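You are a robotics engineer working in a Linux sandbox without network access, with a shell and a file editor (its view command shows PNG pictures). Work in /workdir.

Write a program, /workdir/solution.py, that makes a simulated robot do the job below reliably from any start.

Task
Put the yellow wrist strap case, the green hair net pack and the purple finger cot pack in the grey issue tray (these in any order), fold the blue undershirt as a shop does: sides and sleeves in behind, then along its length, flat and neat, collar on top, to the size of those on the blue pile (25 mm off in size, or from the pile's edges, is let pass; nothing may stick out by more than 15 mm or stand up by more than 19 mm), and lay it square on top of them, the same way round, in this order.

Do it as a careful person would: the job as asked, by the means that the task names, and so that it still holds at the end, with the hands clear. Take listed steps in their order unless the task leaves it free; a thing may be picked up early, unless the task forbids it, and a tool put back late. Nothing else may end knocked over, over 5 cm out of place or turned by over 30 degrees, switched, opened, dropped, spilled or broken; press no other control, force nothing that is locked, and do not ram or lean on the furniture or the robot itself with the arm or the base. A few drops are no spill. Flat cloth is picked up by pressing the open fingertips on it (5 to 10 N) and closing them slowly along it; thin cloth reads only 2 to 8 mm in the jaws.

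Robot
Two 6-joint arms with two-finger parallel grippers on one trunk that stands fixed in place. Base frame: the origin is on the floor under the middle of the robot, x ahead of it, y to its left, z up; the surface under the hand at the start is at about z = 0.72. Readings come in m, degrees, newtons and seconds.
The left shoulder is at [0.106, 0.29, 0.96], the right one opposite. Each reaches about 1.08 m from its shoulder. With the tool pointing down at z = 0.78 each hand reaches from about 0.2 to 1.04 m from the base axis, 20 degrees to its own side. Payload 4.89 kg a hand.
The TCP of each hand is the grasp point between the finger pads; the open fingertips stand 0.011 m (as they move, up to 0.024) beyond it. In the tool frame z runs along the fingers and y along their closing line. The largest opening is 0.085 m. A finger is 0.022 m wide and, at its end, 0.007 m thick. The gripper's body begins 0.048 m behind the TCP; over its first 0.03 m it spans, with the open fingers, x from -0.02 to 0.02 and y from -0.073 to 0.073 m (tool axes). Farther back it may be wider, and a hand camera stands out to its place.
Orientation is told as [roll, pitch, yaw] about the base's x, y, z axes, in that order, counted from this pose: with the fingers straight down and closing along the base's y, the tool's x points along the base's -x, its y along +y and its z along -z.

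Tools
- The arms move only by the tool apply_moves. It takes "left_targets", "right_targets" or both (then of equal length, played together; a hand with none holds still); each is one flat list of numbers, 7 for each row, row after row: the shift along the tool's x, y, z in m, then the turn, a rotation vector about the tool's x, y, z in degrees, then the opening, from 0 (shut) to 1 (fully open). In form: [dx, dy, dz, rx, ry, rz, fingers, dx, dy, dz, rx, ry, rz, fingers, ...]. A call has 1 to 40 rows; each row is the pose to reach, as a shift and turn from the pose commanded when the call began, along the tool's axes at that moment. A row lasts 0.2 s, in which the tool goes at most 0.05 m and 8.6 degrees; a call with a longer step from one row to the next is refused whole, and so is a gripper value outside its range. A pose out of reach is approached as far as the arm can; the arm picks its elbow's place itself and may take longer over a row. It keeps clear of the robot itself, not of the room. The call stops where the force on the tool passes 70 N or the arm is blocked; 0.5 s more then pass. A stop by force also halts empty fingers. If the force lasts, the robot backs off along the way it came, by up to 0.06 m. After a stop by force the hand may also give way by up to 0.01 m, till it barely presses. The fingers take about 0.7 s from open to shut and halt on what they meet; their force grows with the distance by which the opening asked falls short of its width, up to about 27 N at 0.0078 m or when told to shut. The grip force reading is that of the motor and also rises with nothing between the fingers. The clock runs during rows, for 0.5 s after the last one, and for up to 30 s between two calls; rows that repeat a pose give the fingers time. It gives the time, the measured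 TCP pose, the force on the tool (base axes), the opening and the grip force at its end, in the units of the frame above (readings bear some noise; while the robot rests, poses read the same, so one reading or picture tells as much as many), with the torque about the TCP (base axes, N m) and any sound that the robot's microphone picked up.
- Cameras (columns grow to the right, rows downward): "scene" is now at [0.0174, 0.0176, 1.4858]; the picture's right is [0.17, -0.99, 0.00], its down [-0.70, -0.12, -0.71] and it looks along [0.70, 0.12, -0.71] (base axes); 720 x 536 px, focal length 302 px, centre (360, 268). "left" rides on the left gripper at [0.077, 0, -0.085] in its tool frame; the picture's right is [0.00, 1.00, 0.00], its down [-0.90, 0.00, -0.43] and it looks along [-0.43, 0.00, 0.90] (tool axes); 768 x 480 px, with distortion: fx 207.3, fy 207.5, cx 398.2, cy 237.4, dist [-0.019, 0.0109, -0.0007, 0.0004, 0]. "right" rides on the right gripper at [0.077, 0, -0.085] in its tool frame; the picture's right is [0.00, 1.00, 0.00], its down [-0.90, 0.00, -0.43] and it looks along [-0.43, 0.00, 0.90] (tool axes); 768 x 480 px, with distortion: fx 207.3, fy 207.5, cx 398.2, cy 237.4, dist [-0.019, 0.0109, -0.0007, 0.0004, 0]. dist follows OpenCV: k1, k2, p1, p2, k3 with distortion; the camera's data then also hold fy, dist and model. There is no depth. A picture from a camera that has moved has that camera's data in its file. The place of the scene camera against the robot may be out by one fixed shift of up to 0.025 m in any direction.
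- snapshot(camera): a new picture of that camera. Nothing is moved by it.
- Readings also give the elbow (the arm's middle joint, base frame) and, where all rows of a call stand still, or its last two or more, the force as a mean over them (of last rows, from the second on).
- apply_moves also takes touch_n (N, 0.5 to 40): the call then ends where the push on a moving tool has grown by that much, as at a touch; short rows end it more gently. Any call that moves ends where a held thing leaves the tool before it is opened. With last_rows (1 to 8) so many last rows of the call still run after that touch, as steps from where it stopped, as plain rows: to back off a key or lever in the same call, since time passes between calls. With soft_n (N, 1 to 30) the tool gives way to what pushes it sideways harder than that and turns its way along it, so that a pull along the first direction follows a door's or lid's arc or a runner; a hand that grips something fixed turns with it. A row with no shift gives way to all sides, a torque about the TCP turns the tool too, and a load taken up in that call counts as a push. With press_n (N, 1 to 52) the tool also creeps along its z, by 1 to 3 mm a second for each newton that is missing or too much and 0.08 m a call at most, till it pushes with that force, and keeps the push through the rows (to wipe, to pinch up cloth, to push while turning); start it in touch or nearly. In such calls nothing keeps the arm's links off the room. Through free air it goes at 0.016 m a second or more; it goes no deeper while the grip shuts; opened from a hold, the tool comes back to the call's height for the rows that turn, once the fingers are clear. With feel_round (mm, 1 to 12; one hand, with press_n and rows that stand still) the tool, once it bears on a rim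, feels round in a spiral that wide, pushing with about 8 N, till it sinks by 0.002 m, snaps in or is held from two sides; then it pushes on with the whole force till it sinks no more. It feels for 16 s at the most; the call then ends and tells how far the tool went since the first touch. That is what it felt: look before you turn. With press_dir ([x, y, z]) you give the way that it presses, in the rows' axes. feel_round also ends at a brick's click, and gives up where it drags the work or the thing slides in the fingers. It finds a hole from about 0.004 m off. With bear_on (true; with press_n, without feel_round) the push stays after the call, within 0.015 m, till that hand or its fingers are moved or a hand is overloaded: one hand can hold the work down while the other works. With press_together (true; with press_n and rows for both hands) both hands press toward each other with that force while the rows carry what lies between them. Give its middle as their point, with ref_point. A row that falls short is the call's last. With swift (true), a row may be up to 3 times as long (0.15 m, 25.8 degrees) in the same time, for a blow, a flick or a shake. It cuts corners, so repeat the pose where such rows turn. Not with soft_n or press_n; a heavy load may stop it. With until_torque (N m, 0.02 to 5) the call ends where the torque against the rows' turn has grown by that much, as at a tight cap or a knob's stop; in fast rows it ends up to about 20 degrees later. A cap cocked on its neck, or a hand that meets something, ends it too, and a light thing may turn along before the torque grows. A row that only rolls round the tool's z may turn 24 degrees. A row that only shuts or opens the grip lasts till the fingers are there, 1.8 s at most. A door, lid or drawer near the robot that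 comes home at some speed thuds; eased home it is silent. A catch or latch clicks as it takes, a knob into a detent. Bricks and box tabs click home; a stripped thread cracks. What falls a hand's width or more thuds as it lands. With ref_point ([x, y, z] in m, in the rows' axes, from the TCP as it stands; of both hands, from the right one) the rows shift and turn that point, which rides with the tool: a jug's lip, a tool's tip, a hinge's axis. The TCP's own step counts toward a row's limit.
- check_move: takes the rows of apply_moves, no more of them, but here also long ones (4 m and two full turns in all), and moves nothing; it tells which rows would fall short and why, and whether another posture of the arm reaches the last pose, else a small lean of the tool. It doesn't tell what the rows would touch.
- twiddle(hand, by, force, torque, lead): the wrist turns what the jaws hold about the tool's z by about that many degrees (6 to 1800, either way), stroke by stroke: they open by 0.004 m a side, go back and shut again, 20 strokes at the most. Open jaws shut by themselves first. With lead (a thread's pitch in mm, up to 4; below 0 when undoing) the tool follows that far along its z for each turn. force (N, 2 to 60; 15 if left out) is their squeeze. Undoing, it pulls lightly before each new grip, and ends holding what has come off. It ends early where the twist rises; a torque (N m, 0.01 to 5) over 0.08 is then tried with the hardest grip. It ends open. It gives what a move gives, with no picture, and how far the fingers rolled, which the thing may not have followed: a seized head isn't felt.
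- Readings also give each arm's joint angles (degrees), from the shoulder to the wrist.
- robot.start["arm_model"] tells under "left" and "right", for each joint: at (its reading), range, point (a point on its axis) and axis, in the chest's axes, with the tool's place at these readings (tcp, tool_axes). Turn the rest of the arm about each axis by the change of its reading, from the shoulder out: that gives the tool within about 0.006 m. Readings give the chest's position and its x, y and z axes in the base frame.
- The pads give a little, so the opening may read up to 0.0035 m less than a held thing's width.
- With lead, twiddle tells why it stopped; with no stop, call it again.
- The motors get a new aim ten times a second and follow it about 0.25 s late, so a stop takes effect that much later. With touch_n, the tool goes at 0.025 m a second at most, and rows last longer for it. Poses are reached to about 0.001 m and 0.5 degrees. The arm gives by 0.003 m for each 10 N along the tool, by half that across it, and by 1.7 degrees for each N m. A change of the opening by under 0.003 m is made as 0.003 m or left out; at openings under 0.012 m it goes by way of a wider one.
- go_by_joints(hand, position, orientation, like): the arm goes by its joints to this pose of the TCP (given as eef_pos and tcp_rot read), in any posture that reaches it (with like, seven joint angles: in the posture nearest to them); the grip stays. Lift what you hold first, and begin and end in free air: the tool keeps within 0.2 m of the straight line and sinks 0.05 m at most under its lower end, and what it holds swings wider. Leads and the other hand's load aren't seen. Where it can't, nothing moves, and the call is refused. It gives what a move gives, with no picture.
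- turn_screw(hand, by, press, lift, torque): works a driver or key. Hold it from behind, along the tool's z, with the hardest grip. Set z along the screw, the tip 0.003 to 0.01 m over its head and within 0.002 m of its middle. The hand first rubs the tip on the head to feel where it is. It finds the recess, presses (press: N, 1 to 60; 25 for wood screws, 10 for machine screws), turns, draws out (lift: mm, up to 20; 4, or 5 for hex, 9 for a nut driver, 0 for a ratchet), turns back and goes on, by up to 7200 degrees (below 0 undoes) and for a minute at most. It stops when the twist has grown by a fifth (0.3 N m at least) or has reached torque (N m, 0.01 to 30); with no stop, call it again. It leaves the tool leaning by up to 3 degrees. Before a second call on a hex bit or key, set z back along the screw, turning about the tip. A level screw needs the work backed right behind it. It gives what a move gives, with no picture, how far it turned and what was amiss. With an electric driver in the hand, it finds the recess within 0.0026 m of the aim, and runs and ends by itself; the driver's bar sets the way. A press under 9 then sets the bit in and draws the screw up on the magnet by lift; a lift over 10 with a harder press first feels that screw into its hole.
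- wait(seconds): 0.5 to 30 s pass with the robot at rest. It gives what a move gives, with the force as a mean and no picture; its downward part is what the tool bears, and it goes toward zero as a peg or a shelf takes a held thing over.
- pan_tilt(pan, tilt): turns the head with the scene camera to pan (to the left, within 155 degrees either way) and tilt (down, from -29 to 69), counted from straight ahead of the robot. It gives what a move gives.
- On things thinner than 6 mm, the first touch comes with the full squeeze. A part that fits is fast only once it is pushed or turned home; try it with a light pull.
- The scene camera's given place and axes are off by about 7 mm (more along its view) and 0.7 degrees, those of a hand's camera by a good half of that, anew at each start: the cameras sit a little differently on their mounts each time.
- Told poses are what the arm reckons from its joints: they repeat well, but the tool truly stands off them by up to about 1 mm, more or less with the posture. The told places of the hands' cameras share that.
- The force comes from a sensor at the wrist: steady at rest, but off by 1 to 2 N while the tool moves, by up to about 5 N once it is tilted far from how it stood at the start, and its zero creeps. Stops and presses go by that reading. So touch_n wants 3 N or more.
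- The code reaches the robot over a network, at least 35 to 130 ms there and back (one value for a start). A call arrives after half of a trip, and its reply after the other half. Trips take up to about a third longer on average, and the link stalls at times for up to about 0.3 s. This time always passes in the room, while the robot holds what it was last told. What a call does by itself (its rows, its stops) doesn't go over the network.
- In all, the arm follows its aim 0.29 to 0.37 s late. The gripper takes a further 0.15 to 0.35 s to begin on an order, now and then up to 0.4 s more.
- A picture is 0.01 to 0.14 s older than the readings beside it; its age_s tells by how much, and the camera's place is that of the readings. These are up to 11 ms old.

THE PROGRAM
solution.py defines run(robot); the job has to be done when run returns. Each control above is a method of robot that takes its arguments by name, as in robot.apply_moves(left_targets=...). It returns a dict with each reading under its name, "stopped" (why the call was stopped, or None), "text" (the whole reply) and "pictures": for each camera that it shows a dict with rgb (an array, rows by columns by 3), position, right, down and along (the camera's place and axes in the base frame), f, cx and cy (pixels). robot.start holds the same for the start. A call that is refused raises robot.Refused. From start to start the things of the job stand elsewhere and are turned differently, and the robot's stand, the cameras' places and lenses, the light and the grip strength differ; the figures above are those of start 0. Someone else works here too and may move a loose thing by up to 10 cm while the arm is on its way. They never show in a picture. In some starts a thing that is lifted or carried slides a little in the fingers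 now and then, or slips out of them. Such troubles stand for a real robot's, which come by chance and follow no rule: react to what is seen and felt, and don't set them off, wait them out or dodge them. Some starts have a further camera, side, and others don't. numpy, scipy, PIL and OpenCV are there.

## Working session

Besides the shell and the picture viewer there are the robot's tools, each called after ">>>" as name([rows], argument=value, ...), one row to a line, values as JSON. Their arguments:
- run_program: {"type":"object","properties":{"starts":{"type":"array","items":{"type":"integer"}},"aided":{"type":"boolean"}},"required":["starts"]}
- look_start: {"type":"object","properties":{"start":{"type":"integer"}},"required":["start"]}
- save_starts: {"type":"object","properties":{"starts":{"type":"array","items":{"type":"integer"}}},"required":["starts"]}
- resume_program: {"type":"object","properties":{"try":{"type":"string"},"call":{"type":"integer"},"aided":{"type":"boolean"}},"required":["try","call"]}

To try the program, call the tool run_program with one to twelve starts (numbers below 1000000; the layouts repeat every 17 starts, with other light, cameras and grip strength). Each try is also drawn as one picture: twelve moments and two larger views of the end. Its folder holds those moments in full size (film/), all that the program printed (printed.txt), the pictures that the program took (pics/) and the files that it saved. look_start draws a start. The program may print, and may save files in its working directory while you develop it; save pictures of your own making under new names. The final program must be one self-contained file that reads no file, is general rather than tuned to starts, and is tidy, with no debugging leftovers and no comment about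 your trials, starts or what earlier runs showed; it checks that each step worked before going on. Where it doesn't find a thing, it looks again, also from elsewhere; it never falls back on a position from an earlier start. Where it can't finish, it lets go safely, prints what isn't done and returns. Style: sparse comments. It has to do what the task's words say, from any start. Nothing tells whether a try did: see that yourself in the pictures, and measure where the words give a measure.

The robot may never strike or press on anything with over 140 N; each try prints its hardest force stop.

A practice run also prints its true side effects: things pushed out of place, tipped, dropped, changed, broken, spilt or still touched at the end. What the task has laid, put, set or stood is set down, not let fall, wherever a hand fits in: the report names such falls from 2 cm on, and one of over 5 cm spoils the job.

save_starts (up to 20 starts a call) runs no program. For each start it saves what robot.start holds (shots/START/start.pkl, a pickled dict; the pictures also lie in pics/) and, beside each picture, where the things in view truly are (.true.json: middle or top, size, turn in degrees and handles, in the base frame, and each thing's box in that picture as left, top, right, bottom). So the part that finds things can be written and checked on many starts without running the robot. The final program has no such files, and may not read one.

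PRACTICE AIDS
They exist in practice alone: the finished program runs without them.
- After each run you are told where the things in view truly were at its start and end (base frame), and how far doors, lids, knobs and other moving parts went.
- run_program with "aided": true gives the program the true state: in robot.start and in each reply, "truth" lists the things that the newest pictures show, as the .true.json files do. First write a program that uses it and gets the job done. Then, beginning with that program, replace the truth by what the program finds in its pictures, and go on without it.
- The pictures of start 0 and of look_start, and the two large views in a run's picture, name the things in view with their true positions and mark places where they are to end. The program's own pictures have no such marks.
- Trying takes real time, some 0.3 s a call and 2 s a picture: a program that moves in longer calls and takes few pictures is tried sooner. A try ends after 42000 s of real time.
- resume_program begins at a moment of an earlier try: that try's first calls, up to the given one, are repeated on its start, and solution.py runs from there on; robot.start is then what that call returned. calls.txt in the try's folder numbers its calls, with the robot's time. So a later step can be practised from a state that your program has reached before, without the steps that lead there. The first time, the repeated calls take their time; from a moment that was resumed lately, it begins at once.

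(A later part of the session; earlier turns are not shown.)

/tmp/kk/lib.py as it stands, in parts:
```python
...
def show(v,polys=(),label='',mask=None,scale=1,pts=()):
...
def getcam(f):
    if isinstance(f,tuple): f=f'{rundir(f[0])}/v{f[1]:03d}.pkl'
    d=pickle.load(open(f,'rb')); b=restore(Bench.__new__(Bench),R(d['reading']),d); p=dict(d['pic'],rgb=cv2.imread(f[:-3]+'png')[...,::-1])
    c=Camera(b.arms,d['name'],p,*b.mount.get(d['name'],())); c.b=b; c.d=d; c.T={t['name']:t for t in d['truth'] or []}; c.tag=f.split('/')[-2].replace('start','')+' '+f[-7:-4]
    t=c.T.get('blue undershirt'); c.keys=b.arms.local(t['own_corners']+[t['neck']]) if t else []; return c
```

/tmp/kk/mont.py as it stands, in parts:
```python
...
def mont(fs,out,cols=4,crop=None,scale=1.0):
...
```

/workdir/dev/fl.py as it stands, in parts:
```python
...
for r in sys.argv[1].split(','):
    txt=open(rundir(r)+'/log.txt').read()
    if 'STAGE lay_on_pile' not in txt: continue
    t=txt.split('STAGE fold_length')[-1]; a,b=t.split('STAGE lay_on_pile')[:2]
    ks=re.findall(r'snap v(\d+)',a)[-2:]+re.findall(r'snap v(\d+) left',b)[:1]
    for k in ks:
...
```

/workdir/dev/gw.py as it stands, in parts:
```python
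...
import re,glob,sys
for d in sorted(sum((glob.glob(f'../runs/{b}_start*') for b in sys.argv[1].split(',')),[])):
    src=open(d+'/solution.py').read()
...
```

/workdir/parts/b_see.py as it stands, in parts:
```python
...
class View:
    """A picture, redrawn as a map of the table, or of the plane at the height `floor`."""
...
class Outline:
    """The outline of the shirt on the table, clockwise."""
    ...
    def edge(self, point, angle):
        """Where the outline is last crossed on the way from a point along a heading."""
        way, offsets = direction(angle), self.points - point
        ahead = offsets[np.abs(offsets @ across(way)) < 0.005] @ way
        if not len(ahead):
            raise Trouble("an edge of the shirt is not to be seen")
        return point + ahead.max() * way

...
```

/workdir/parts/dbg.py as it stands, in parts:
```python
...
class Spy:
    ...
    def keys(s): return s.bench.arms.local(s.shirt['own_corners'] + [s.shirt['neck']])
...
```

View /workdir/v/b.png

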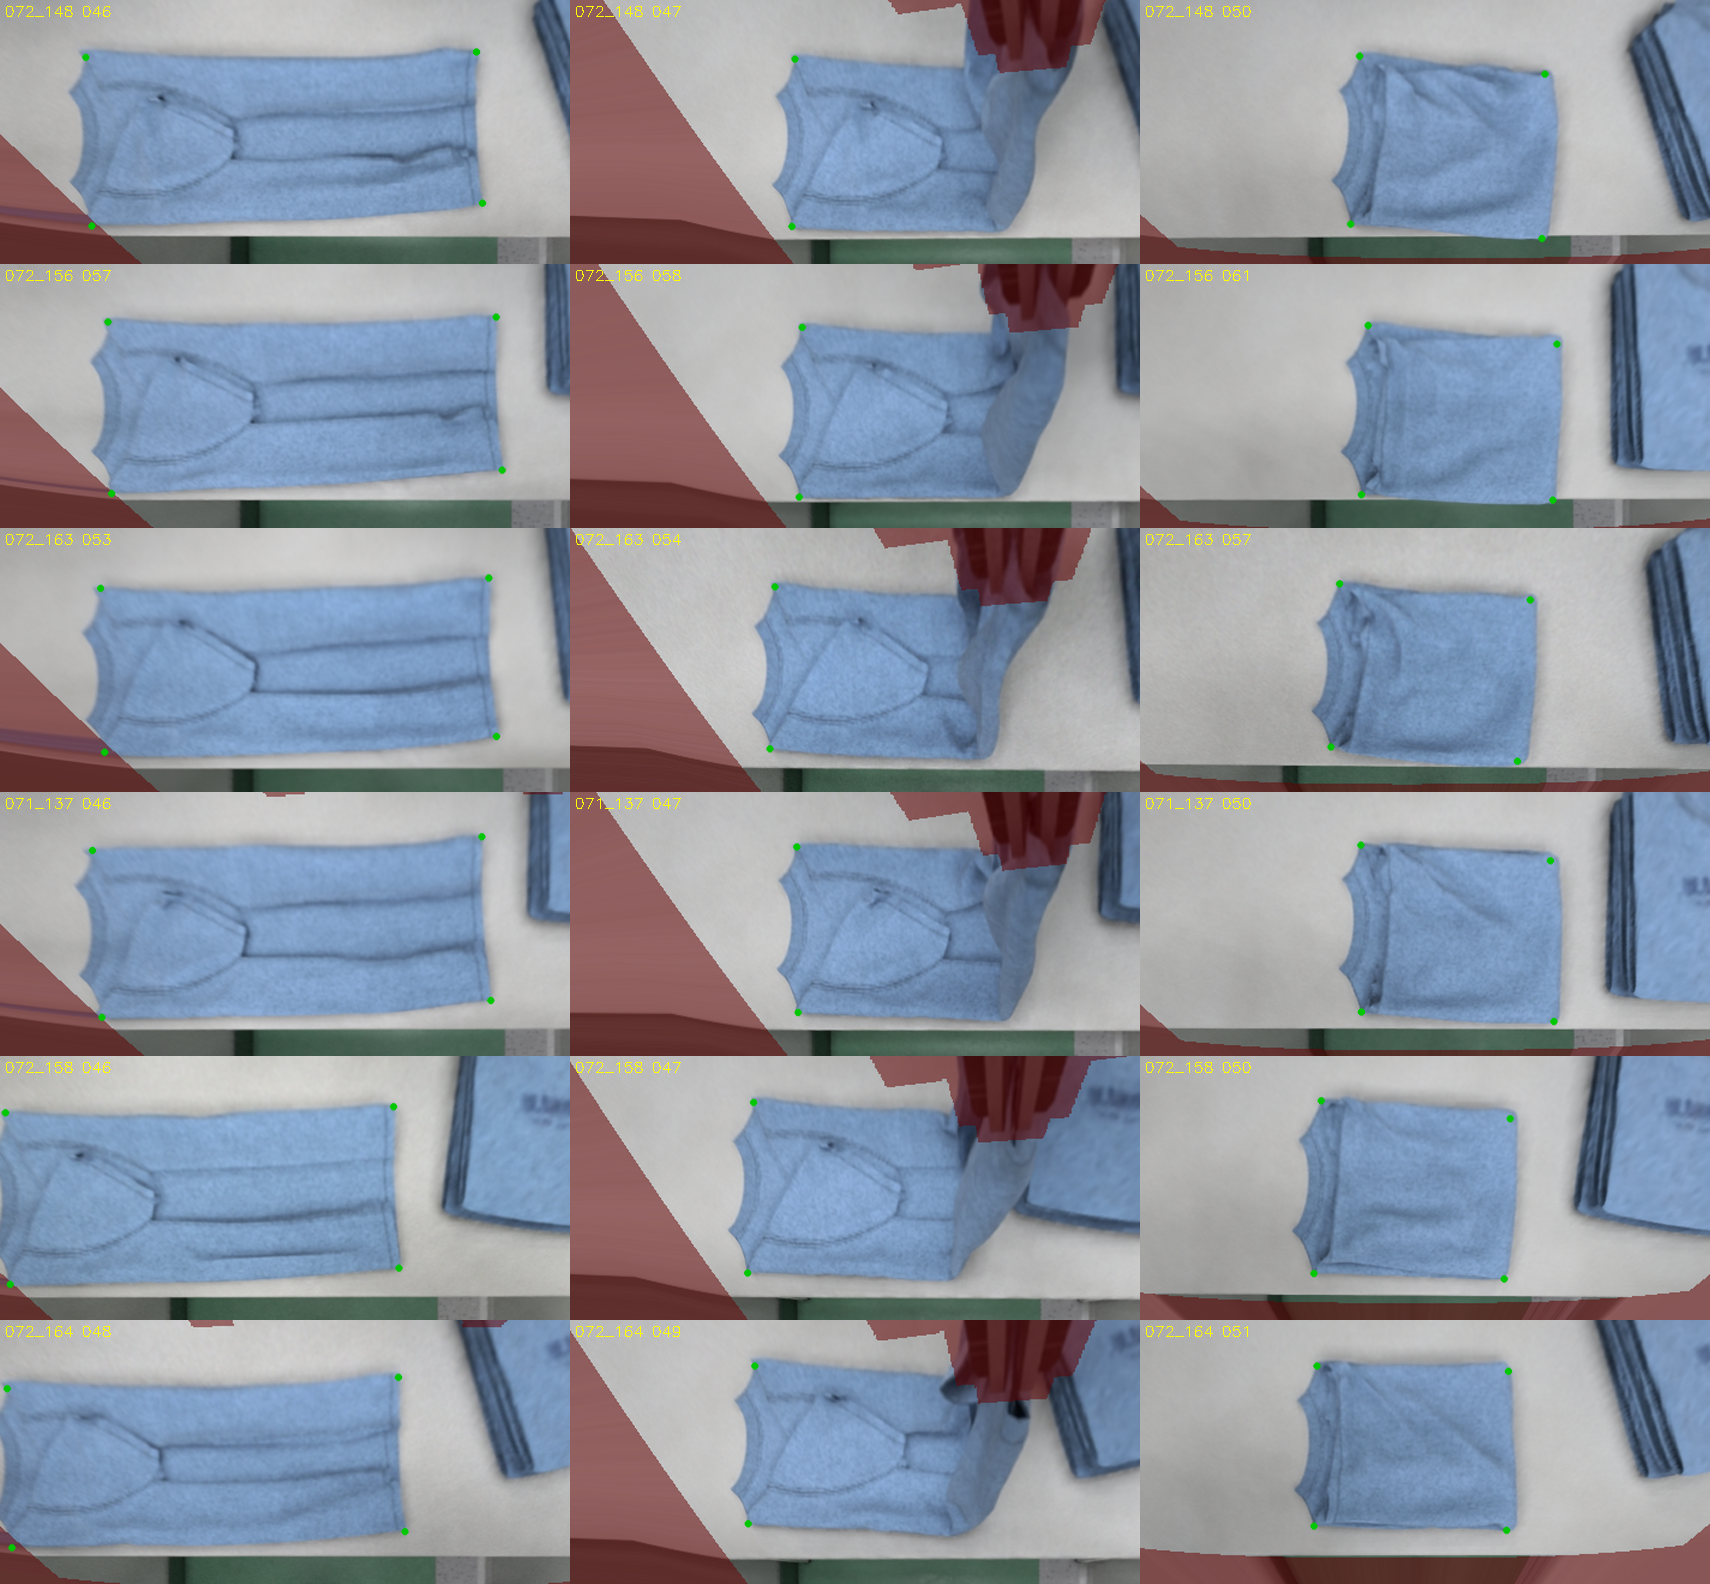

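```bash
cd /workdir/dev && cat > sg.py <<'EOF'
"""sg.py batches: far and near edge profiles, before and after the near fold"""
from lib import *
import re
ims=[];A=[]
for d in sorted(sum((glob.glob(f'../runs/{b}_start*') for b in sys.argv[1].split(',')),[])):
    r=d[8:].replace('start',''); txt=open(d+'/log.txt').read()
    if 'STAGE lay_on_pile' not in txt: continue
    txt=txt.split('STAGE lay_on_pile')[0]; a,b=txt.split('STAGE fold_near_side')[-1].split('STAGE fold_length')[:2]
    row=[]
    for j,t in enumerate((a,b)):
        cl,c=[getcam((r,int(k))) for k in re.findall(r'snap v(\d+)',t)[:2]]; ol,o=[Outline(View(q),c.b.pile) for q in (cl,c)]
        y0=c.keys[4,1]-0.03; y1=c.keys[:2,1].max()+0.02; ys=np.linspace(y0,y1,5)
        E=lambda ang:np.array([(ol if i<2 else o).edge(np.array([0.2,y]),ang)[0] for i,y in enumerate(ys)])*1000
        try: f=E(0); n=E(180) if j else None
        except Trouble: break
        row+=list(f[1:]-f[0])+(list(f-n) if j else [])
        if len(ims)<12: ims.append(show(View(c,x=(-0.04,0.56),y=(-0.45,0.55),step=0.002),[],c.tag,scale=0.9))
    else: A.append(row); print(r,('%4d'*4+' |'+'%4d'*4+' |'+'%4d'*5)%tuple(row))
for v in (np.mean(A,0),np.std(A,0)): print(' '*7,('%4d'*4+' |'+'%4d'*4+' |'+'%4d'*5)%tuple(v))
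mont(ims,'/workdir/v/b.png',4,scale=1)
EOF
python sg.py 071,072
```

```text
071_136   -3  -1   0   8 |   0   1   1   6 | 287 283 287 281 269
071_137   -3-385  -3  14 |   1   3   3  19 | 282 283 281 277 275
071_139   -8-387   0  12 |  -5   0   7  21 | 281 267 269 267 265
071_140   -3  -5   0  12 |  -1   3   9  23 | 275 273 274 273 269
071_141   -6  -7  -3   3 |  -1   1   5  13 | 267 271 275 275 273
071_142  -13 -14  -6   3 |  -3   0   5  19 | 277 269 269 265 259
071_143  -13-391  -9   8 |  -1   3  11  27 | 288 279 279 279 277
071_144  -11 -13 -11   4 |  -5  -3   0  13 | 279 271 271 269 269
071_146   -9-391  -7   6 |  -7  -3   0  17 | 278 269 264 255 255
071_147  -13 -19 -13   2 |  -5  -4   5  17 | 287 279 275 276 275
072_148   -9 -11  -9   6 |  -9  -9  -9   5 | 289 275 271 265 266
072_151  -11 -15 -11   6 |  -5   0   3  21 | 285 275 275 273 279
072_152  -15 -15  -9   2 |  -5   1   8  19 | 283 276 281 283 279
072_154   -3  -6   0  11 |  -3  -5   0  10 | 280 275 269 267 265
072_156   -9 -13  -9   1 |  -8  -8  -4   5 | 289 274 269 263 259
072_158  -17 -25 -17  -5 |  -7 -11   0   9 | 289 279 273 279 275
072_162  -17-397  -9  -1 |  -7  -1   2  12 | 283 275 279 277 275
072_163   -9 -13 -10   2 |  -9  -5   0  11 | 279 271 273 273 268
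072_164  -15-403 -21  -7 |  -7  -7  -3  13 | 275 263 263 261 265
         -10-132  -7   4 |  -5  -2   2  15 | 282 274 273 271 269
           4 176   5   5 |   3   4   5   6 |   5   5   5   7   6
```

View /workdir/v/b.png

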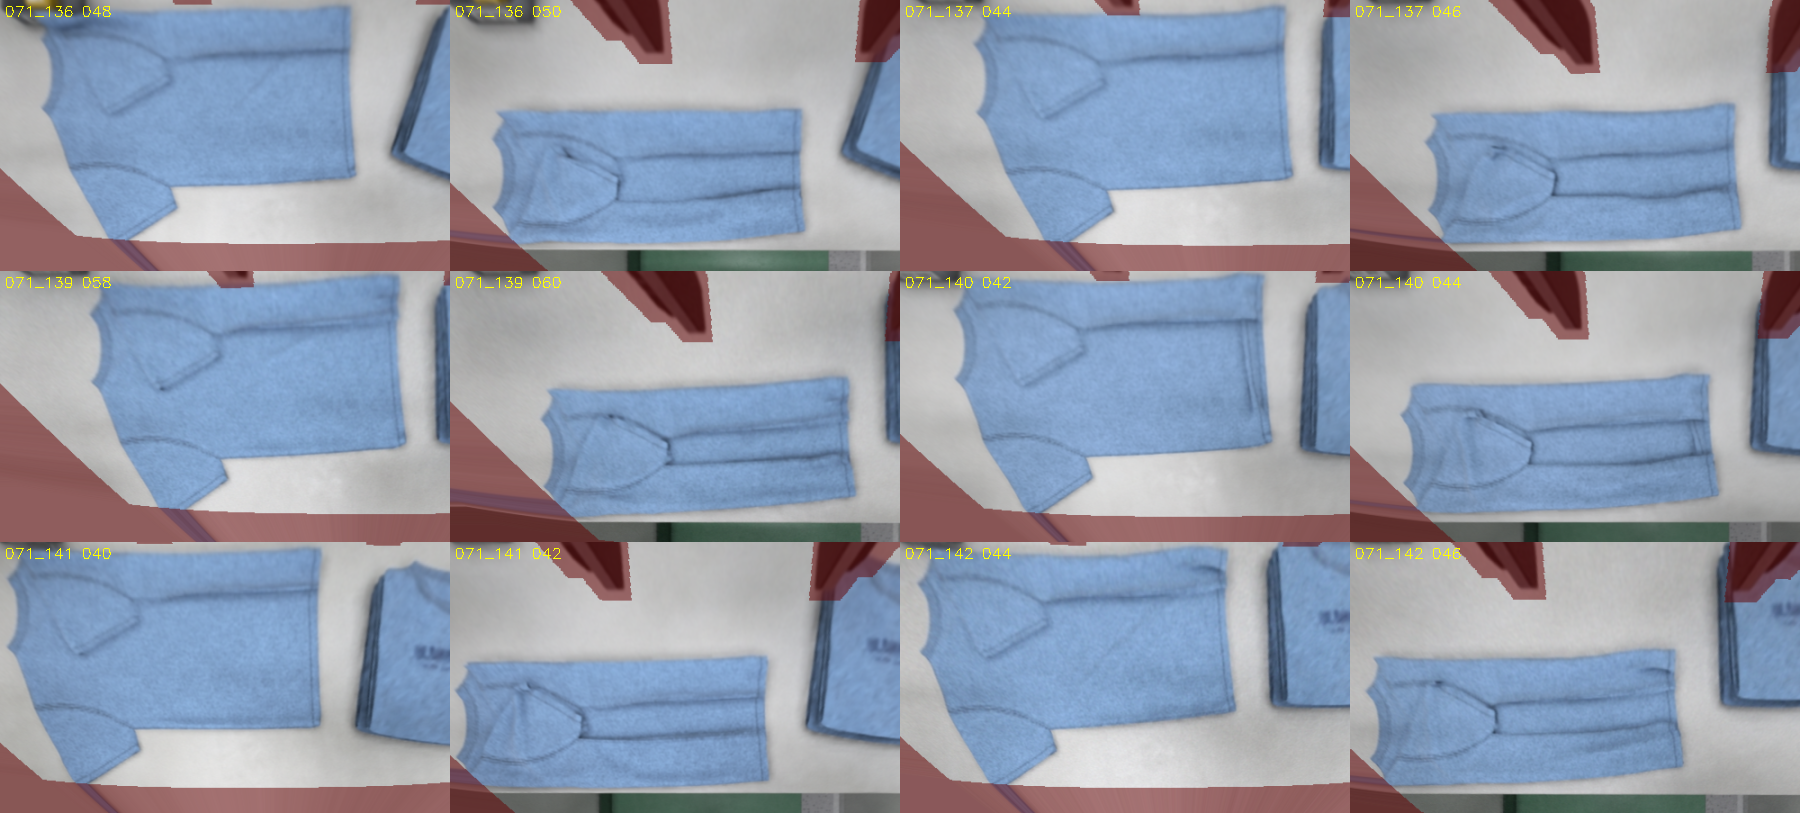

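```bash
cd /workdir; wc -l parts/*.py; cat mk.sh; cat parts/f_shirt.py
```

```text
  323 parts/a_core.py
  426 parts/b_see.py
  354 parts/d_bench.py
   65 parts/dbg.py
  244 parts/e_cloth.py
  453 parts/f_shirt.py
   62 parts/g_run.py
 1927 total
(cat parts/?_*.py parts/dbg.py; python dev/states.py; for n in "$@"; do cat dev/$n.py; done) > solution.py; python -m py_compile solution.py


# ---------------------------------------------------------------- the shirt

ROUNDS = 12
SLEEVE_HANG, LONGEST_HANG = 0.61, 0.74
NECK_TO_FOLD, FLAP, HEM_GRIP = 0.051, 0.092, 0.036
TRAIL, LAST_PULL = 0.08, 0.024
LET_PASS, FOLDED_HEIGHT, STAND_UP, DOUBT = 0.025, 0.02, 0.019, 0.004


class Shirt:
    """Spreads the shirt out along the table's front edge, collar to the left, folds it and lays it on the pile."""

    def __init__(self, bench):
        self.bench, self.arms, self.hands = bench, bench.arms, Hands(bench.arms)
        self.pile_y = bench.pile.corners()[:, 1].max()
        self.mid_y = min(self.pile_y + 0.41, bench.left_end - 0.42)
        self.pile_home, self.on_pile = bench.pile.xy, False

    def outline(self, hand, xy, height=0.4, alone=False):
        return Outline(self.bench.look_at(hand, xy, height, alone=alone), self.bench.pile)

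    def line(self, span, x, z, speed=0.24, tilt=0.0, skew=(0.0, 0.0)):
        """Carries the cloth taut along the table's edge; `skew` sets the right hand farther and higher."""
        half = math.sqrt(span ** 2 - norm(skew) ** 2) / 2
        left = self.mid_y + 0.3 if z < 0.45 else min(self.mid_y - 0.07, self.bench.left_end - 0.58) + half
        self.hands.carry([x, left, z], [x + skew[0], left - 2 * half, z + skew[1]], speed, tilt)

    def comb(self, span, x, z, skew=0.0):
        """Lets the cloth hang in front of the table and draws it up over the edge."""
        self.line(span, -0.05, 0.4, 0.45, skew=(0, skew))
        self.line(span, -0.08, 0.08, 0.45, skew=(0, skew))
        self.arms.level(1)
        self.line(span, 0.05, 0.05, skew=skew * direction(25))
        self.line(span, x, z, skew=skew * direction(25))
        self.hands.check()

    def drape(self, hand, length):
        """Hangs the shirt from one hand and trails it along the table, to that hand's side."""
        hands, side = self.hands, SIDE[hand]
        start, end = {"left": (self.pile_y + 0.18, self.mid_y + 0.29),
                      "right": (min(self.mid_y + 0.08, 0.1), self.pile_y + 0.15)}[hand]
        hands.haul({hand: hands.carrying(hand, [0.2, start, LONGEST_HANG + 0.02], -60 * side)}, 0.5)
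        self.arms.level(2)
        hands.check([hand])
        hands.haul({hand: hands.carrying(hand, [0.2, start + 0.03 * side, length], -60 * side)}, 0.3)
        hands.haul({hand: hands.carrying(hand, [0.2, end, length - 0.4], -90 * side)}, 0.3)

    def put_down(self):
        """Lays what the hands hold on the table; gives the heading toward a corner that then lies free."""
        arms, hands = self.arms, self.hands
        arms.clear()
        held = [h for h in HANDS if hands.holds(h)]
        hands.release([h for h in HANDS if h not in held and arms.pose(h).width < 0.03])
        if len(held) != 1 and all(x > 0.33 and y > self.pile_y and z < 0.2 for x, y, z in map(hands.tip, held)):
            self.lower(held)
            return 180
        hands.release(held[:-1])
        arms.travel({OTHER[held[-1]]: self.bench.resting(OTHER[held[-1]])})
        self.drape(held[-1], LONGEST_HANG)
        self.lower(held[-1:])
        return -90 * SIDE[held[-1]]

    def lower(self, held):
        hands = self.hands
        hands.glide({h: np.array([0.0, -0.05 * SIDE[h], 0.06 - hands.tip(h)[2]]) for h in held}, 0.0, 0.24)
        hands.release(held)

    def keep_only(self, hand):
        """The other hand lets go; this one turns the way the cloth will at the next grip."""
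        self.lower([OTHER[hand]])
        self.hands.haul({hand: self.hands.carrying(hand, [0.42, self.mid_y + 0.28 * SIDE[hand], 0.16], 90 * SIDE[hand])}, 0.3)

    @retried
    def pick_up(self, angle):
        """The left hand picks the shirt up by its corner toward that heading."""
        hands = self.hands
        corner = self.outline("right", [0.25, self.pile_y + 0.25], 0.44, alone=True).extreme(angle)
        shirt = self.outline("left", np.maximum(corner + [0.03, 0.0], [0.12, -1]), 0.33, alone=True)
        corner = shirt.extreme(angle)
        inward = shirt.inward(corner, 0.07)
        xy = np.maximum(corner + 0.03 * direction(inward), [0.025, -1])
        hands.pinch({"left": hands.touching("left", xy, wrap(inward, 180), 0.035, 0.003)})
        self.arms.move("left", by=0.085 * UP)

    @retried
    def take_corners(self, aims):
        """Each hand scoops up the corner toward a heading, along a second one."""
        options = {}
        for hand, (angle, inward) in aims.items():
            corner = self.outline(hand, [0.2, self.mid_y + 0.15 * SIDE[hand]], 0.36).extreme(angle)
            options[hand] = self.hands.scooping(hand, corner, inward - np.arange(0, 50, 15) * np.sign(inward))
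        self.hands.scoop(options)
        self.hands.glide({h: 0.05 * UP for h in aims}, 0.0, 0.3)

    def spread(self, least):
        self.line(np.clip(self.hands.span(), 0.36, least - 0.02), 0.12, 0.52, 0.45)
        return self.hands.stretch(least, 0.76) - 0.015

    def take_hem(self):
        """Changes grips, from the trailing end on, till the hands hold both corners of the hem."""
        self.take_corners({"right": (-75, 72)})
        for _ in range(5):
            self.comb(self.spread(0.53), 0.44, 0.16)
            shirt = Outline(self.bench.look("scene"), self.bench.pile)
            if abs(shirt.straight_edge(210, 1, 0.42) - 90) < 22:
                self.lower(HANDS)
                return self.take_corners({h: (140 * SIDE[h], -38 * SIDE[h]) for h in HANDS})
            nearer = min(HANDS, key=lambda h: abs(self.hands.tip(h)[1] - shirt.extreme(180)[1]))
            side = SIDE[nearer]
            if abs(shirt.straight_edge(180, side, 0.28) - 35 * side) < 25:
                self.keep_only(nearer)
                return self.take_corners({OTHER[nearer]: (180, -10 * side)})
            self.keep_only(OTHER[nearer])
            self.take_corners({nearer: (160 * side, -35 * side)})
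        raise Trouble("the hem does not come to lie free")

    def hang_by_hem(self):
        """Draws the collar up over the table's edge, and lets go with the left hand."""
        span = self.spread(0.38)
        if span > 0.52:
            raise Trouble("the hands do not hold the hem")
        for x, z, speed in ((0.1, LONGEST_HANG, 0.45), (-0.08, LONGEST_HANG, 0.2), (-0.08, 0.4, 0.4), (-0.08, 0.25, 0.15),
                            (0.44, 0.43, 0.24), (0.44, 0.16, 0.24)):
            self.line(span, x, z, speed)
        self.hands.check()
        self.keep_only("right")

    @retried
    def take_neck(self):
        """The left hand takes the shirt beside the neck, above the right hand's corner, and both lay it out."""
        hands = self.hands
        shirt = self.outline("left", [0.2, self.mid_y + 0.1], 0.36)
        right, left = shirt.collar()
        seam = direction(heading(right - left) + 22)
        xy = shirt.inside(right + 0.035 * seam, across(seam), 0.021)
        hands.pinch({"left": hands.touching("left", xy, heading(right - left) + 80, 0.045)})
        hands.carry([0.1, self.mid_y + 0.05, 0.3], [0.35, self.mid_y - 0.3, 0.35], 0.45)
        self.line(0.54, 0.12, 0.5, 0.45, skew=(0, 0.1))
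        span = hands.stretch(0.56, 0.7)
        self.comb(span - 0.01, 0.38, 0.07, np.interp(span, (0.56, 0.68), (0.03, 0.1)))
        hands.carry(at(hands.tip("left")[:2] - [0, 0.005], 0.045), at(hands.tip("right")[:2] + [0, 0.005], 0.03))
        hands.release()

    @retried
    def fold_far_side(self):
        """Picks the shirt up along the near side's fold and lays it out on its other face, that side folded in."""
        hands = self.hands
        shirt = self.outline("left", [0.24, self.mid_y + 0.2])
        tip, neck = shirt.sleeve(170)
        seam = unit(tip - neck)
        shoulder = shirt.inside(neck + 0.086 * seam, across(seam), 0.021)
        shirt = self.outline("right", [0.24, self.mid_y - 0.22])
        corner = shirt.extreme(240)
        side = unit(shirt.edge(corner + [0.1, 0.18], 180) - corner)
        hem = shirt.inside(corner - FLAP * across(side), side, 0.022)
        if not 0.5 < norm(shoulder - hem) < 0.64:
            raise Trouble("the shirt does not lie at its full length")
        hands.pinch({"left": hands.touching("left", shoulder, -90, 0.05),
                     "right": hands.touching("right", hem, heading(side), 0.07)})
        span = hands.span()
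        self.line(span, 0.2, 0.2, 0.4)
        self.line(span + 0.02, 0.15, 0.52, 0.45)
        span = hands.stretch(0.58, 0.68)
        if span < 0.612:
            raise Trouble("the hem is rolled up")
        self.comb(span - 0.02, 0.45, 0.07)
        self.line(span - 0.045, 0.502, 0.05, tilt=-20)
        hands.release()

    @retried
    def fold_near_side(self):
        """Draws the shirt to the table's edge by sleeve and hem corner, and folds them in."""
        hands = self.hands
        shirt = self.outline("left", [0.24, self.mid_y + 0.2])
        if shirt.shows_front():
            self.fold_far_side()
            shirt = self.outline("left", [0.24, self.mid_y + 0.2])
        sleeve, neck = shirt.sleeve(165)
        inward = shirt.inward(sleeve)
        shirt = self.outline("right", [0.28, self.mid_y - 0.22], 0.44)
        corner = shirt.extreme(230)
        top = neck - [NECK_TO_FOLD, 0.03]
        bottom = shirt.edge(corner + [0.2, 0.1], 0) - [self.bench.pile.width - 0.012, 0]
        if not (0.17 < top[0] - sleeve[0] < 0.3 and 0.04 < bottom[0] - corner[0] < 0.18):
            raise Trouble("the shirt does not lie spread out")
        hands.scoop({"left": hands.scooping("left", sleeve, [np.clip(inward, -35, -5)], 0.03),
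                     "right": hands.scooping("right", corner, [35, 20, 5], 0.035)})
        over = across(unit(bottom - top))
        grips = np.array([hands.tip(h)[:2] for h in HANDS])
        flaps = (top - grips) @ over
        feet = grips + np.outer(flaps, over) + [0.03 - min(top[0], bottom[0]), 0]
        for part, rise, tilt in ((-1, 0, 20), (-0.55, 0.45, 10), (0.1, 0.65, 0), (0.65, 0.5, -20), (1, 0.03, -40)):
            hands.carry(*[at(foot + part * flap * over, 0.022 + rise * flap)
                          for foot, flap in zip(feet, flaps - [0.035 * (part > 0), 0])], 0.2, tilt)
        hands.check()
        hands.release()

    def take_edge(self, shirt, corners, hands, depth, thickness):
        """Scoops up the edge between two corners, close to them."""
        line, options = unit(corners["right"] - corners["left"]), {}
        for hand in hands:
            inner = corners[hand] + max(0.022, depth / 2) * SIDE[hand] * line + depth * across(line)
            reach = np.clip(norm(shirt.edge(inner, heading(line) - 90) - inner), depth - 0.005, 0.07)
            options[hand] = self.hands.scooping(hand, inner - reach * across(line),
                                                heading(line) + 90 - np.array([0, 15, 30]) * SIDE[hand], reach, thickness)
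        self.hands.scoop(options)

    @retried
    def fold_length(self):
        """Lays the hem on the shoulders, away from the tray; gives the shoulders' corners, near and far."""
        hands = self.hands
        shoulders = self.outline("left", [0.18, self.mid_y + 0.22]).shoulders()
        shirt = self.outline("right", [0.18, self.mid_y - 0.22])
        self.take_edge(shirt, {"left": shirt.extreme(225), "right": shirt.extreme(-45)}, HANDS, 0.034, 0.008)
        span = hands.span() + 0.006
        length = norm(shoulders.mean(axis=0) - (hands.tip("left") + hands.tip("right"))[:2] / 2) - HEM_GRIP

        def hold(part, rise, tilt):
            line = unit(shoulders[1] - shoulders[0]) if part > 0.4 else direction(0)
            middle = shoulders.mean(axis=0) - (HEM_GRIP + (1 - part) * length) * across(line)
            half = span / 2 * line - 0.006 * across(line)
            hands.carry(*[at(middle + side * half, 0.005 + rise * length / 2) for side in SPAN], 0.24, tilt, 8)

        hold(0.25, 0.66, -10)
        shift = shoulders[1, 1] - max(self.bench.left_end - 0.45, self.pile_y + 0.36)
        if shift > 0:
            hold(0.39, 1.2, -10)
            shoulders = shoulders - [0, shift]
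            hold(0.39, 1.25, -10)
        hold(0.47, 0.97, -10)
        hands.check()
        shoulders = Outline(self.bench.look("left"), self.bench.pile).shoulders()
        for part, rise, tilt in ((0.56, 0.91, -15), (0.75, 0.62, -25), (0.91, 0.32, -35), (1, 0.08, -45)):
            hold(part, rise, (tilt, -10))
        hands.check()
        hands.wipe_off(HANDS, np.array([0.0, 0.045, -0.007]))
        return shoulders

    def way_near(self):
        """The shift that brings the pile within the left hand's reach, yet leaves room for the folded shirt."""
        pile, room = self.bench.pile, self.bench.left_end - 0.8 - self.pile_y
        ways = itertools.product(np.arange(0, min(0.105 - pile.xy[0], -0.005), -0.01), np.arange(0, 0.2, 0.01))
        for way in sorted(ways, key=lambda way: norm(way) + 5 * max(way[1], room)):
            if self.hands.carrying("left", at(pile.point(0.105, 0.1) + way, 0.09), pile.yaw + 90):
                return np.array(way)
        raise Trouble("the left hand does not reach the pile")

    def bring_pile_near(self):
        bench = self.bench
        for _ in range(3):
            bench.measure_pile()
            pile = self.arms.obstacles[1] = bench.pile
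            way = self.way_near()
            if not way.any():
                return
            way += 0.008 * unit(way)
            self.hands.slide("right", pile.xy, way, pile.yaw, pile.height)
            pile.xy = pile.xy + way
        raise Trouble("the pile does not follow the hand")

    def push_pile(self, yaw, size):
        """Pushes on a side of the lowest shirt with the open fingertips, along that heading."""
        arms, pile, way = self.arms, self.bench.pile, direction(yaw)
        distance = (self.pile_home - pile.xy) @ way
        if distance < 0.012:
            return
        poses = [Pose(at(pile.xy - (size / 2 + 0.035) * way, 0.009) - tip_drop(TOOL_DOWN, JAW) * axes[:, 2], axes, JAW)
                 for axes in (turn(at(-across(way), 0), lean) @ tool(wrap(yaw - 45, 180) + 45) for lean in (30, 20, 10))]
        pose = next((pose for pose in poses if arms.reaches("right", pose.but(by=0.14 * UP))), poses[-1])
        arms.travel({"left": self.bench.resting("left"), "right": pose.but(by=0.14 * UP)})
        arms.go({"right": pose}, 0.24)
        arms.move("right", by=at((distance + 0.028) * way, 0), speed=0.12)
        arms.move("right", by=at(-0.02 * way, 0))
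        arms.move("right", by=0.14 * UP)
        arms.play()
        pile.xy = pile.xy + distance * way

    def push_pile_home(self):
        pile = self.bench.pile
        for _ in range(3):
            if norm(self.pile_home - pile.xy) < 0.03:
                return
            self.push_pile(pile.yaw - 90, pile.width)
            self.push_pile(pile.yaw, pile.length)
            view = self.bench.look_at("right", pile.xy + [0.06, 0], 0.5)
            blue = ndimage.binary_fill_holes(view.mask("blue") & view.covered_by(pile, 0.06))
            for blob in blobs(opened(blue, 8), 10000)[:1]:
                pile.xy = Box.around(view.before(view.grid[blob], pile.height), pile.height).xy
        raise Trouble("the pile does not follow the hand")

    @retried
    def lay_on_pile(self, shoulders):
        """Turns the packet over by its shoulders, lays it short of the pile and draws it flat onto it."""
        self.bring_pile_near()
        hands, pile = self.hands, self.bench.pile
        shirt = self.outline("left", shoulders.mean(axis=0) - [-0.04, 0.14], alone=True)
        packet = Box.around(shirt.view.before(shirt.points, 0.012), 0.03)
        shoulders, missing = shirt.shoulders(), HANDS
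        along = direction(packet.yaw % 180)
        for depth, least in ((0.042, 0.006), (0.052, 0.0054), (0.062, 0.0044), (0.07, 0.0044)):
            self.take_edge(shirt, dict(zip(HANDS, shoulders[::-1])), missing, depth, 0.014)
            missing = [h for h in missing if self.arms.width(h) < least]
            if not missing:
                break
            hands.release(missing)
        else:
            raise Trouble("hem and shoulders do not come up together")
        grips = np.array([hands.tip(h)[:2] for h in HANDS])
        goals = np.array([pile.point(v @ along + 0.016, -v @ across(along)) for v in grips - packet.xy])
        radius = (grips.mean(axis=0) - packet.xy) @ along + packet.length / 2
        goals[0] -= 0.01 * direction(pile.yaw)
        span, turned = hands.span(), heading(goals[0] - goals[1])

        def hang(xy, z, line, tilt=0.0):
            hands.carry(at(xy + direction(line) * span / 2, z), at(xy - direction(line) * span / 2, z), 0.24, tilt, 8)

        line = heading(grips[0] - grips[1])
        for cos, sin in map(direction, (10, 25, 60, 90)):
            hang(grips.mean(axis=0) - radius * (1 - cos) * along, 0.01 + radius * sin, line)
        end = goals.mean(axis=0) - LAST_PULL * direction(pile.yaw - 30)
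        hang(grips.mean(axis=0) - radius * along, radius + 0.1, line + 20)
        hang(end - (radius + 0.04) * direction(pile.yaw), radius + 0.1, turned)
        self.arms.level(5)
        hands.check()
        turned += 11 * self.arms.pose("left").axes[:2, 2] @ direction(pile.yaw + 90)  # a leaning hand swings the fold aside
        span -= np.clip((hands.tension() - 4) * 0.0015, -0.004, 0.02)
        for angle, trail in ((95, 0.045), (60, TRAIL), (30, TRAIL), (15, TRAIL / 2)):
            cos, sin = (radius - trail) * direction(angle)
            hang(end + (cos - radius) * direction(pile.yaw), pile.height + 0.01 + sin, turned)
        hang(end, pile.height + 0.032, turned, -20)
        hands.check()
        hands.release(["left"])
        hands.haul({"right": hands.carrying("right", at(goals[1], pile.height + 0.03), hands.yaw("right"),
                                            30 * unit(pile.xy - goals[1]))}, 0.15)
        hands.check(["right"])
        hands.wipe_off(["right"], at(0.05 * direction(pile.yaw - 8), -0.008))
        self.on_pile = True

    def survey(self):
        arms, pile, cameras = self.arms, self.bench.pile, []
        leans = [turn(at(direction(pile.yaw - 90), 0), lean) @ tool(pile.yaw + 90, -6) for lean in (0, 10, 20, 30)]
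        for place in ((0.06, 0.025), (0.0, -0.025), (-0.06, 0.025)):
            poses = [Pose(at(pile.point(*place), pile.height + 0.34) - axes @ EYE, axes, JAW) for axes in leans]
            arms.settle({"left": self.bench.resting("left"),
                         "right": next((pose for pose in poses if arms.reaches("right", pose)), poses[0])})
            cameras.append(self.bench.look("right").camera)
        return Relief(cameras, pile)

    def pat(self, place, spin=90, stroke=(0.0, 0.0)):
        """Presses on the folded shirt and strokes it; place and stroke are given along and across the pile."""
        arms, pile = self.arms, self.bench.pile
        way, lift = at(pile.point(*stroke) - pile.xy, 0), 0.047 * UP
        for yaw in pile.yaw + np.array([spin, 90 - spin]):
            pose = self.hands.carrying("right", at(pile.point(*place), pile.height + 0.03) + way, yaw)
            pose = pose and pose.but(at(pose.p - way, tip_drop(pose.axes, pose.width) + pile.height + 0.006))
            if pose and all(arms.reaches("right", pose.but(by=by)) for by in (lift, 0, way, way + lift)):
                if arms.pose("right").width:
                    arms.move("right", width=0.0)
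                arms.travel({"right": pose.but(by=lift)})
                arms.go({"right": pose}, 0.12)
                if way.any():
                    arms.move("right")
                    arms.move("right", by=way, speed=0.06)
                arms.move("right")
                return arms.move("right", by=lift)

    def smooth(self, relief):
        """Strokes the shoulders out to the pile's corners, and pats down what stands up."""
        for _ in range(2):
            strokes = relief.shortfalls()
            if strokes:
                for place, stroke in strokes:
                    self.pat(place, stroke=stroke)
                relief = self.survey()
        seams = relief.seams()
        for limit in (0.029, 0.031, 0.035):
            lumps = sorted(relief.lumps(limit)[:6], key=heading)
            if not lumps + seams:
                break
            for place in lumps:
                self.pat(place, 90 * (relief.half - np.abs(place)).argmin())
            for place in seams:
                self.pat(place)
            relief, seams = self.survey(), []
        return relief

    def finish(self, doubt):
        """Smooths the shirt and measures it against the pile; `doubt` is taken off what is let pass."""
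        relief = self.survey()
        if not relief.printed:
            raise Trouble("the collar is not on top")
        if relief.overhang() > LET_PASS:
            raise Trouble("the folded shirt hangs over the pile's edge")
        relief = self.smooth(relief)
        edges = relief.edges(relief.cloth)
        edges[0, 0] += FOLDED_HEIGHT / 4  # the fold bulges out beyond the top face
        if np.abs(edges.sum(axis=0) - doubt / 2).max() > LET_PASS - 1.5 * doubt:
            raise Trouble("the folded shirt is not of the pile's size")
        if np.abs(edges).max() > LET_PASS - doubt or relief.overhang() > LET_PASS:
            raise Trouble("the folded shirt does not match the pile's edges")
        if relief.lumps(FOLDED_HEIGHT + STAND_UP - doubt):
            raise Trouble("the folded shirt does not lie flat")

    @retried
    def take_off_pile(self):
        hands, pile, relief = self.hands, self.bench.pile, self.survey()
        place = min(relief.cells[~grown(~relief.cloth, 14)][::9], key=lambda cell: norm(cell - [0.125, 0]))
        hands.pinch({"right": hands.touching("right", pile.point(*place), pile.yaw, 0.045, pile.height + 0.004)})
        self.arms.move("right", by=0.1 * UP, speed=0.2)
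        hands.haul({"right": hands.carrying("right", at(pile.xy, 0.45), pile.yaw)})
        hands.check(["right"])

    def pick_up_again(self):
        """Sets the shirt down and picks it up anew, from the table or else from the pile."""
        for angle in (self.put_down(), 90):
            with contextlib.suppress(Trouble):
                self.push_pile_home()
            with contextlib.suppress(Trouble):
                if not self.on_pile:
                    return self.pick_up(angle)
        self.on_pile = False
        self.take_off_pile()
        self.pick_up(self.put_down())

    def check_reach(self):
        """The shirt is straightened over the table's edge, so both hands have to reach before it and well behind it."""
        for hand, x in itertools.product(HANDS, (-0.08, 0.45)):
            if not self.hands.carrying(hand, [x, self.mid_y + 0.3 * SIDE[hand], 0.08], 0):
                raise Trouble(f"the {hand} hand does not reach far enough to spread it out")

    def fold_and_lay(self):
        self.bench.robot.pan_tilt(pan=0, tilt=35)
        self.arms.obstacles, failure = [self.bench.tray, self.bench.pile], None
        for count in range(ROUNDS):
            try:
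                if failure:
                    print(f"Starting the shirt over: {failure}.")
                    self.pick_up_again()
                else:
                    self.pick_up(120)
                self.drape("left", LONGEST_HANG if failure else SLEEVE_HANG)
                self.take_hem()
                self.hang_by_hem()
                self.take_neck()
                self.fold_far_side()
                self.fold_near_side()
                self.lay_on_pile(self.fold_length())
                return self.finish(DOUBT * (count < ROUNDS / 2))
            except Trouble as trouble:
                failure = trouble
        raise failure
```

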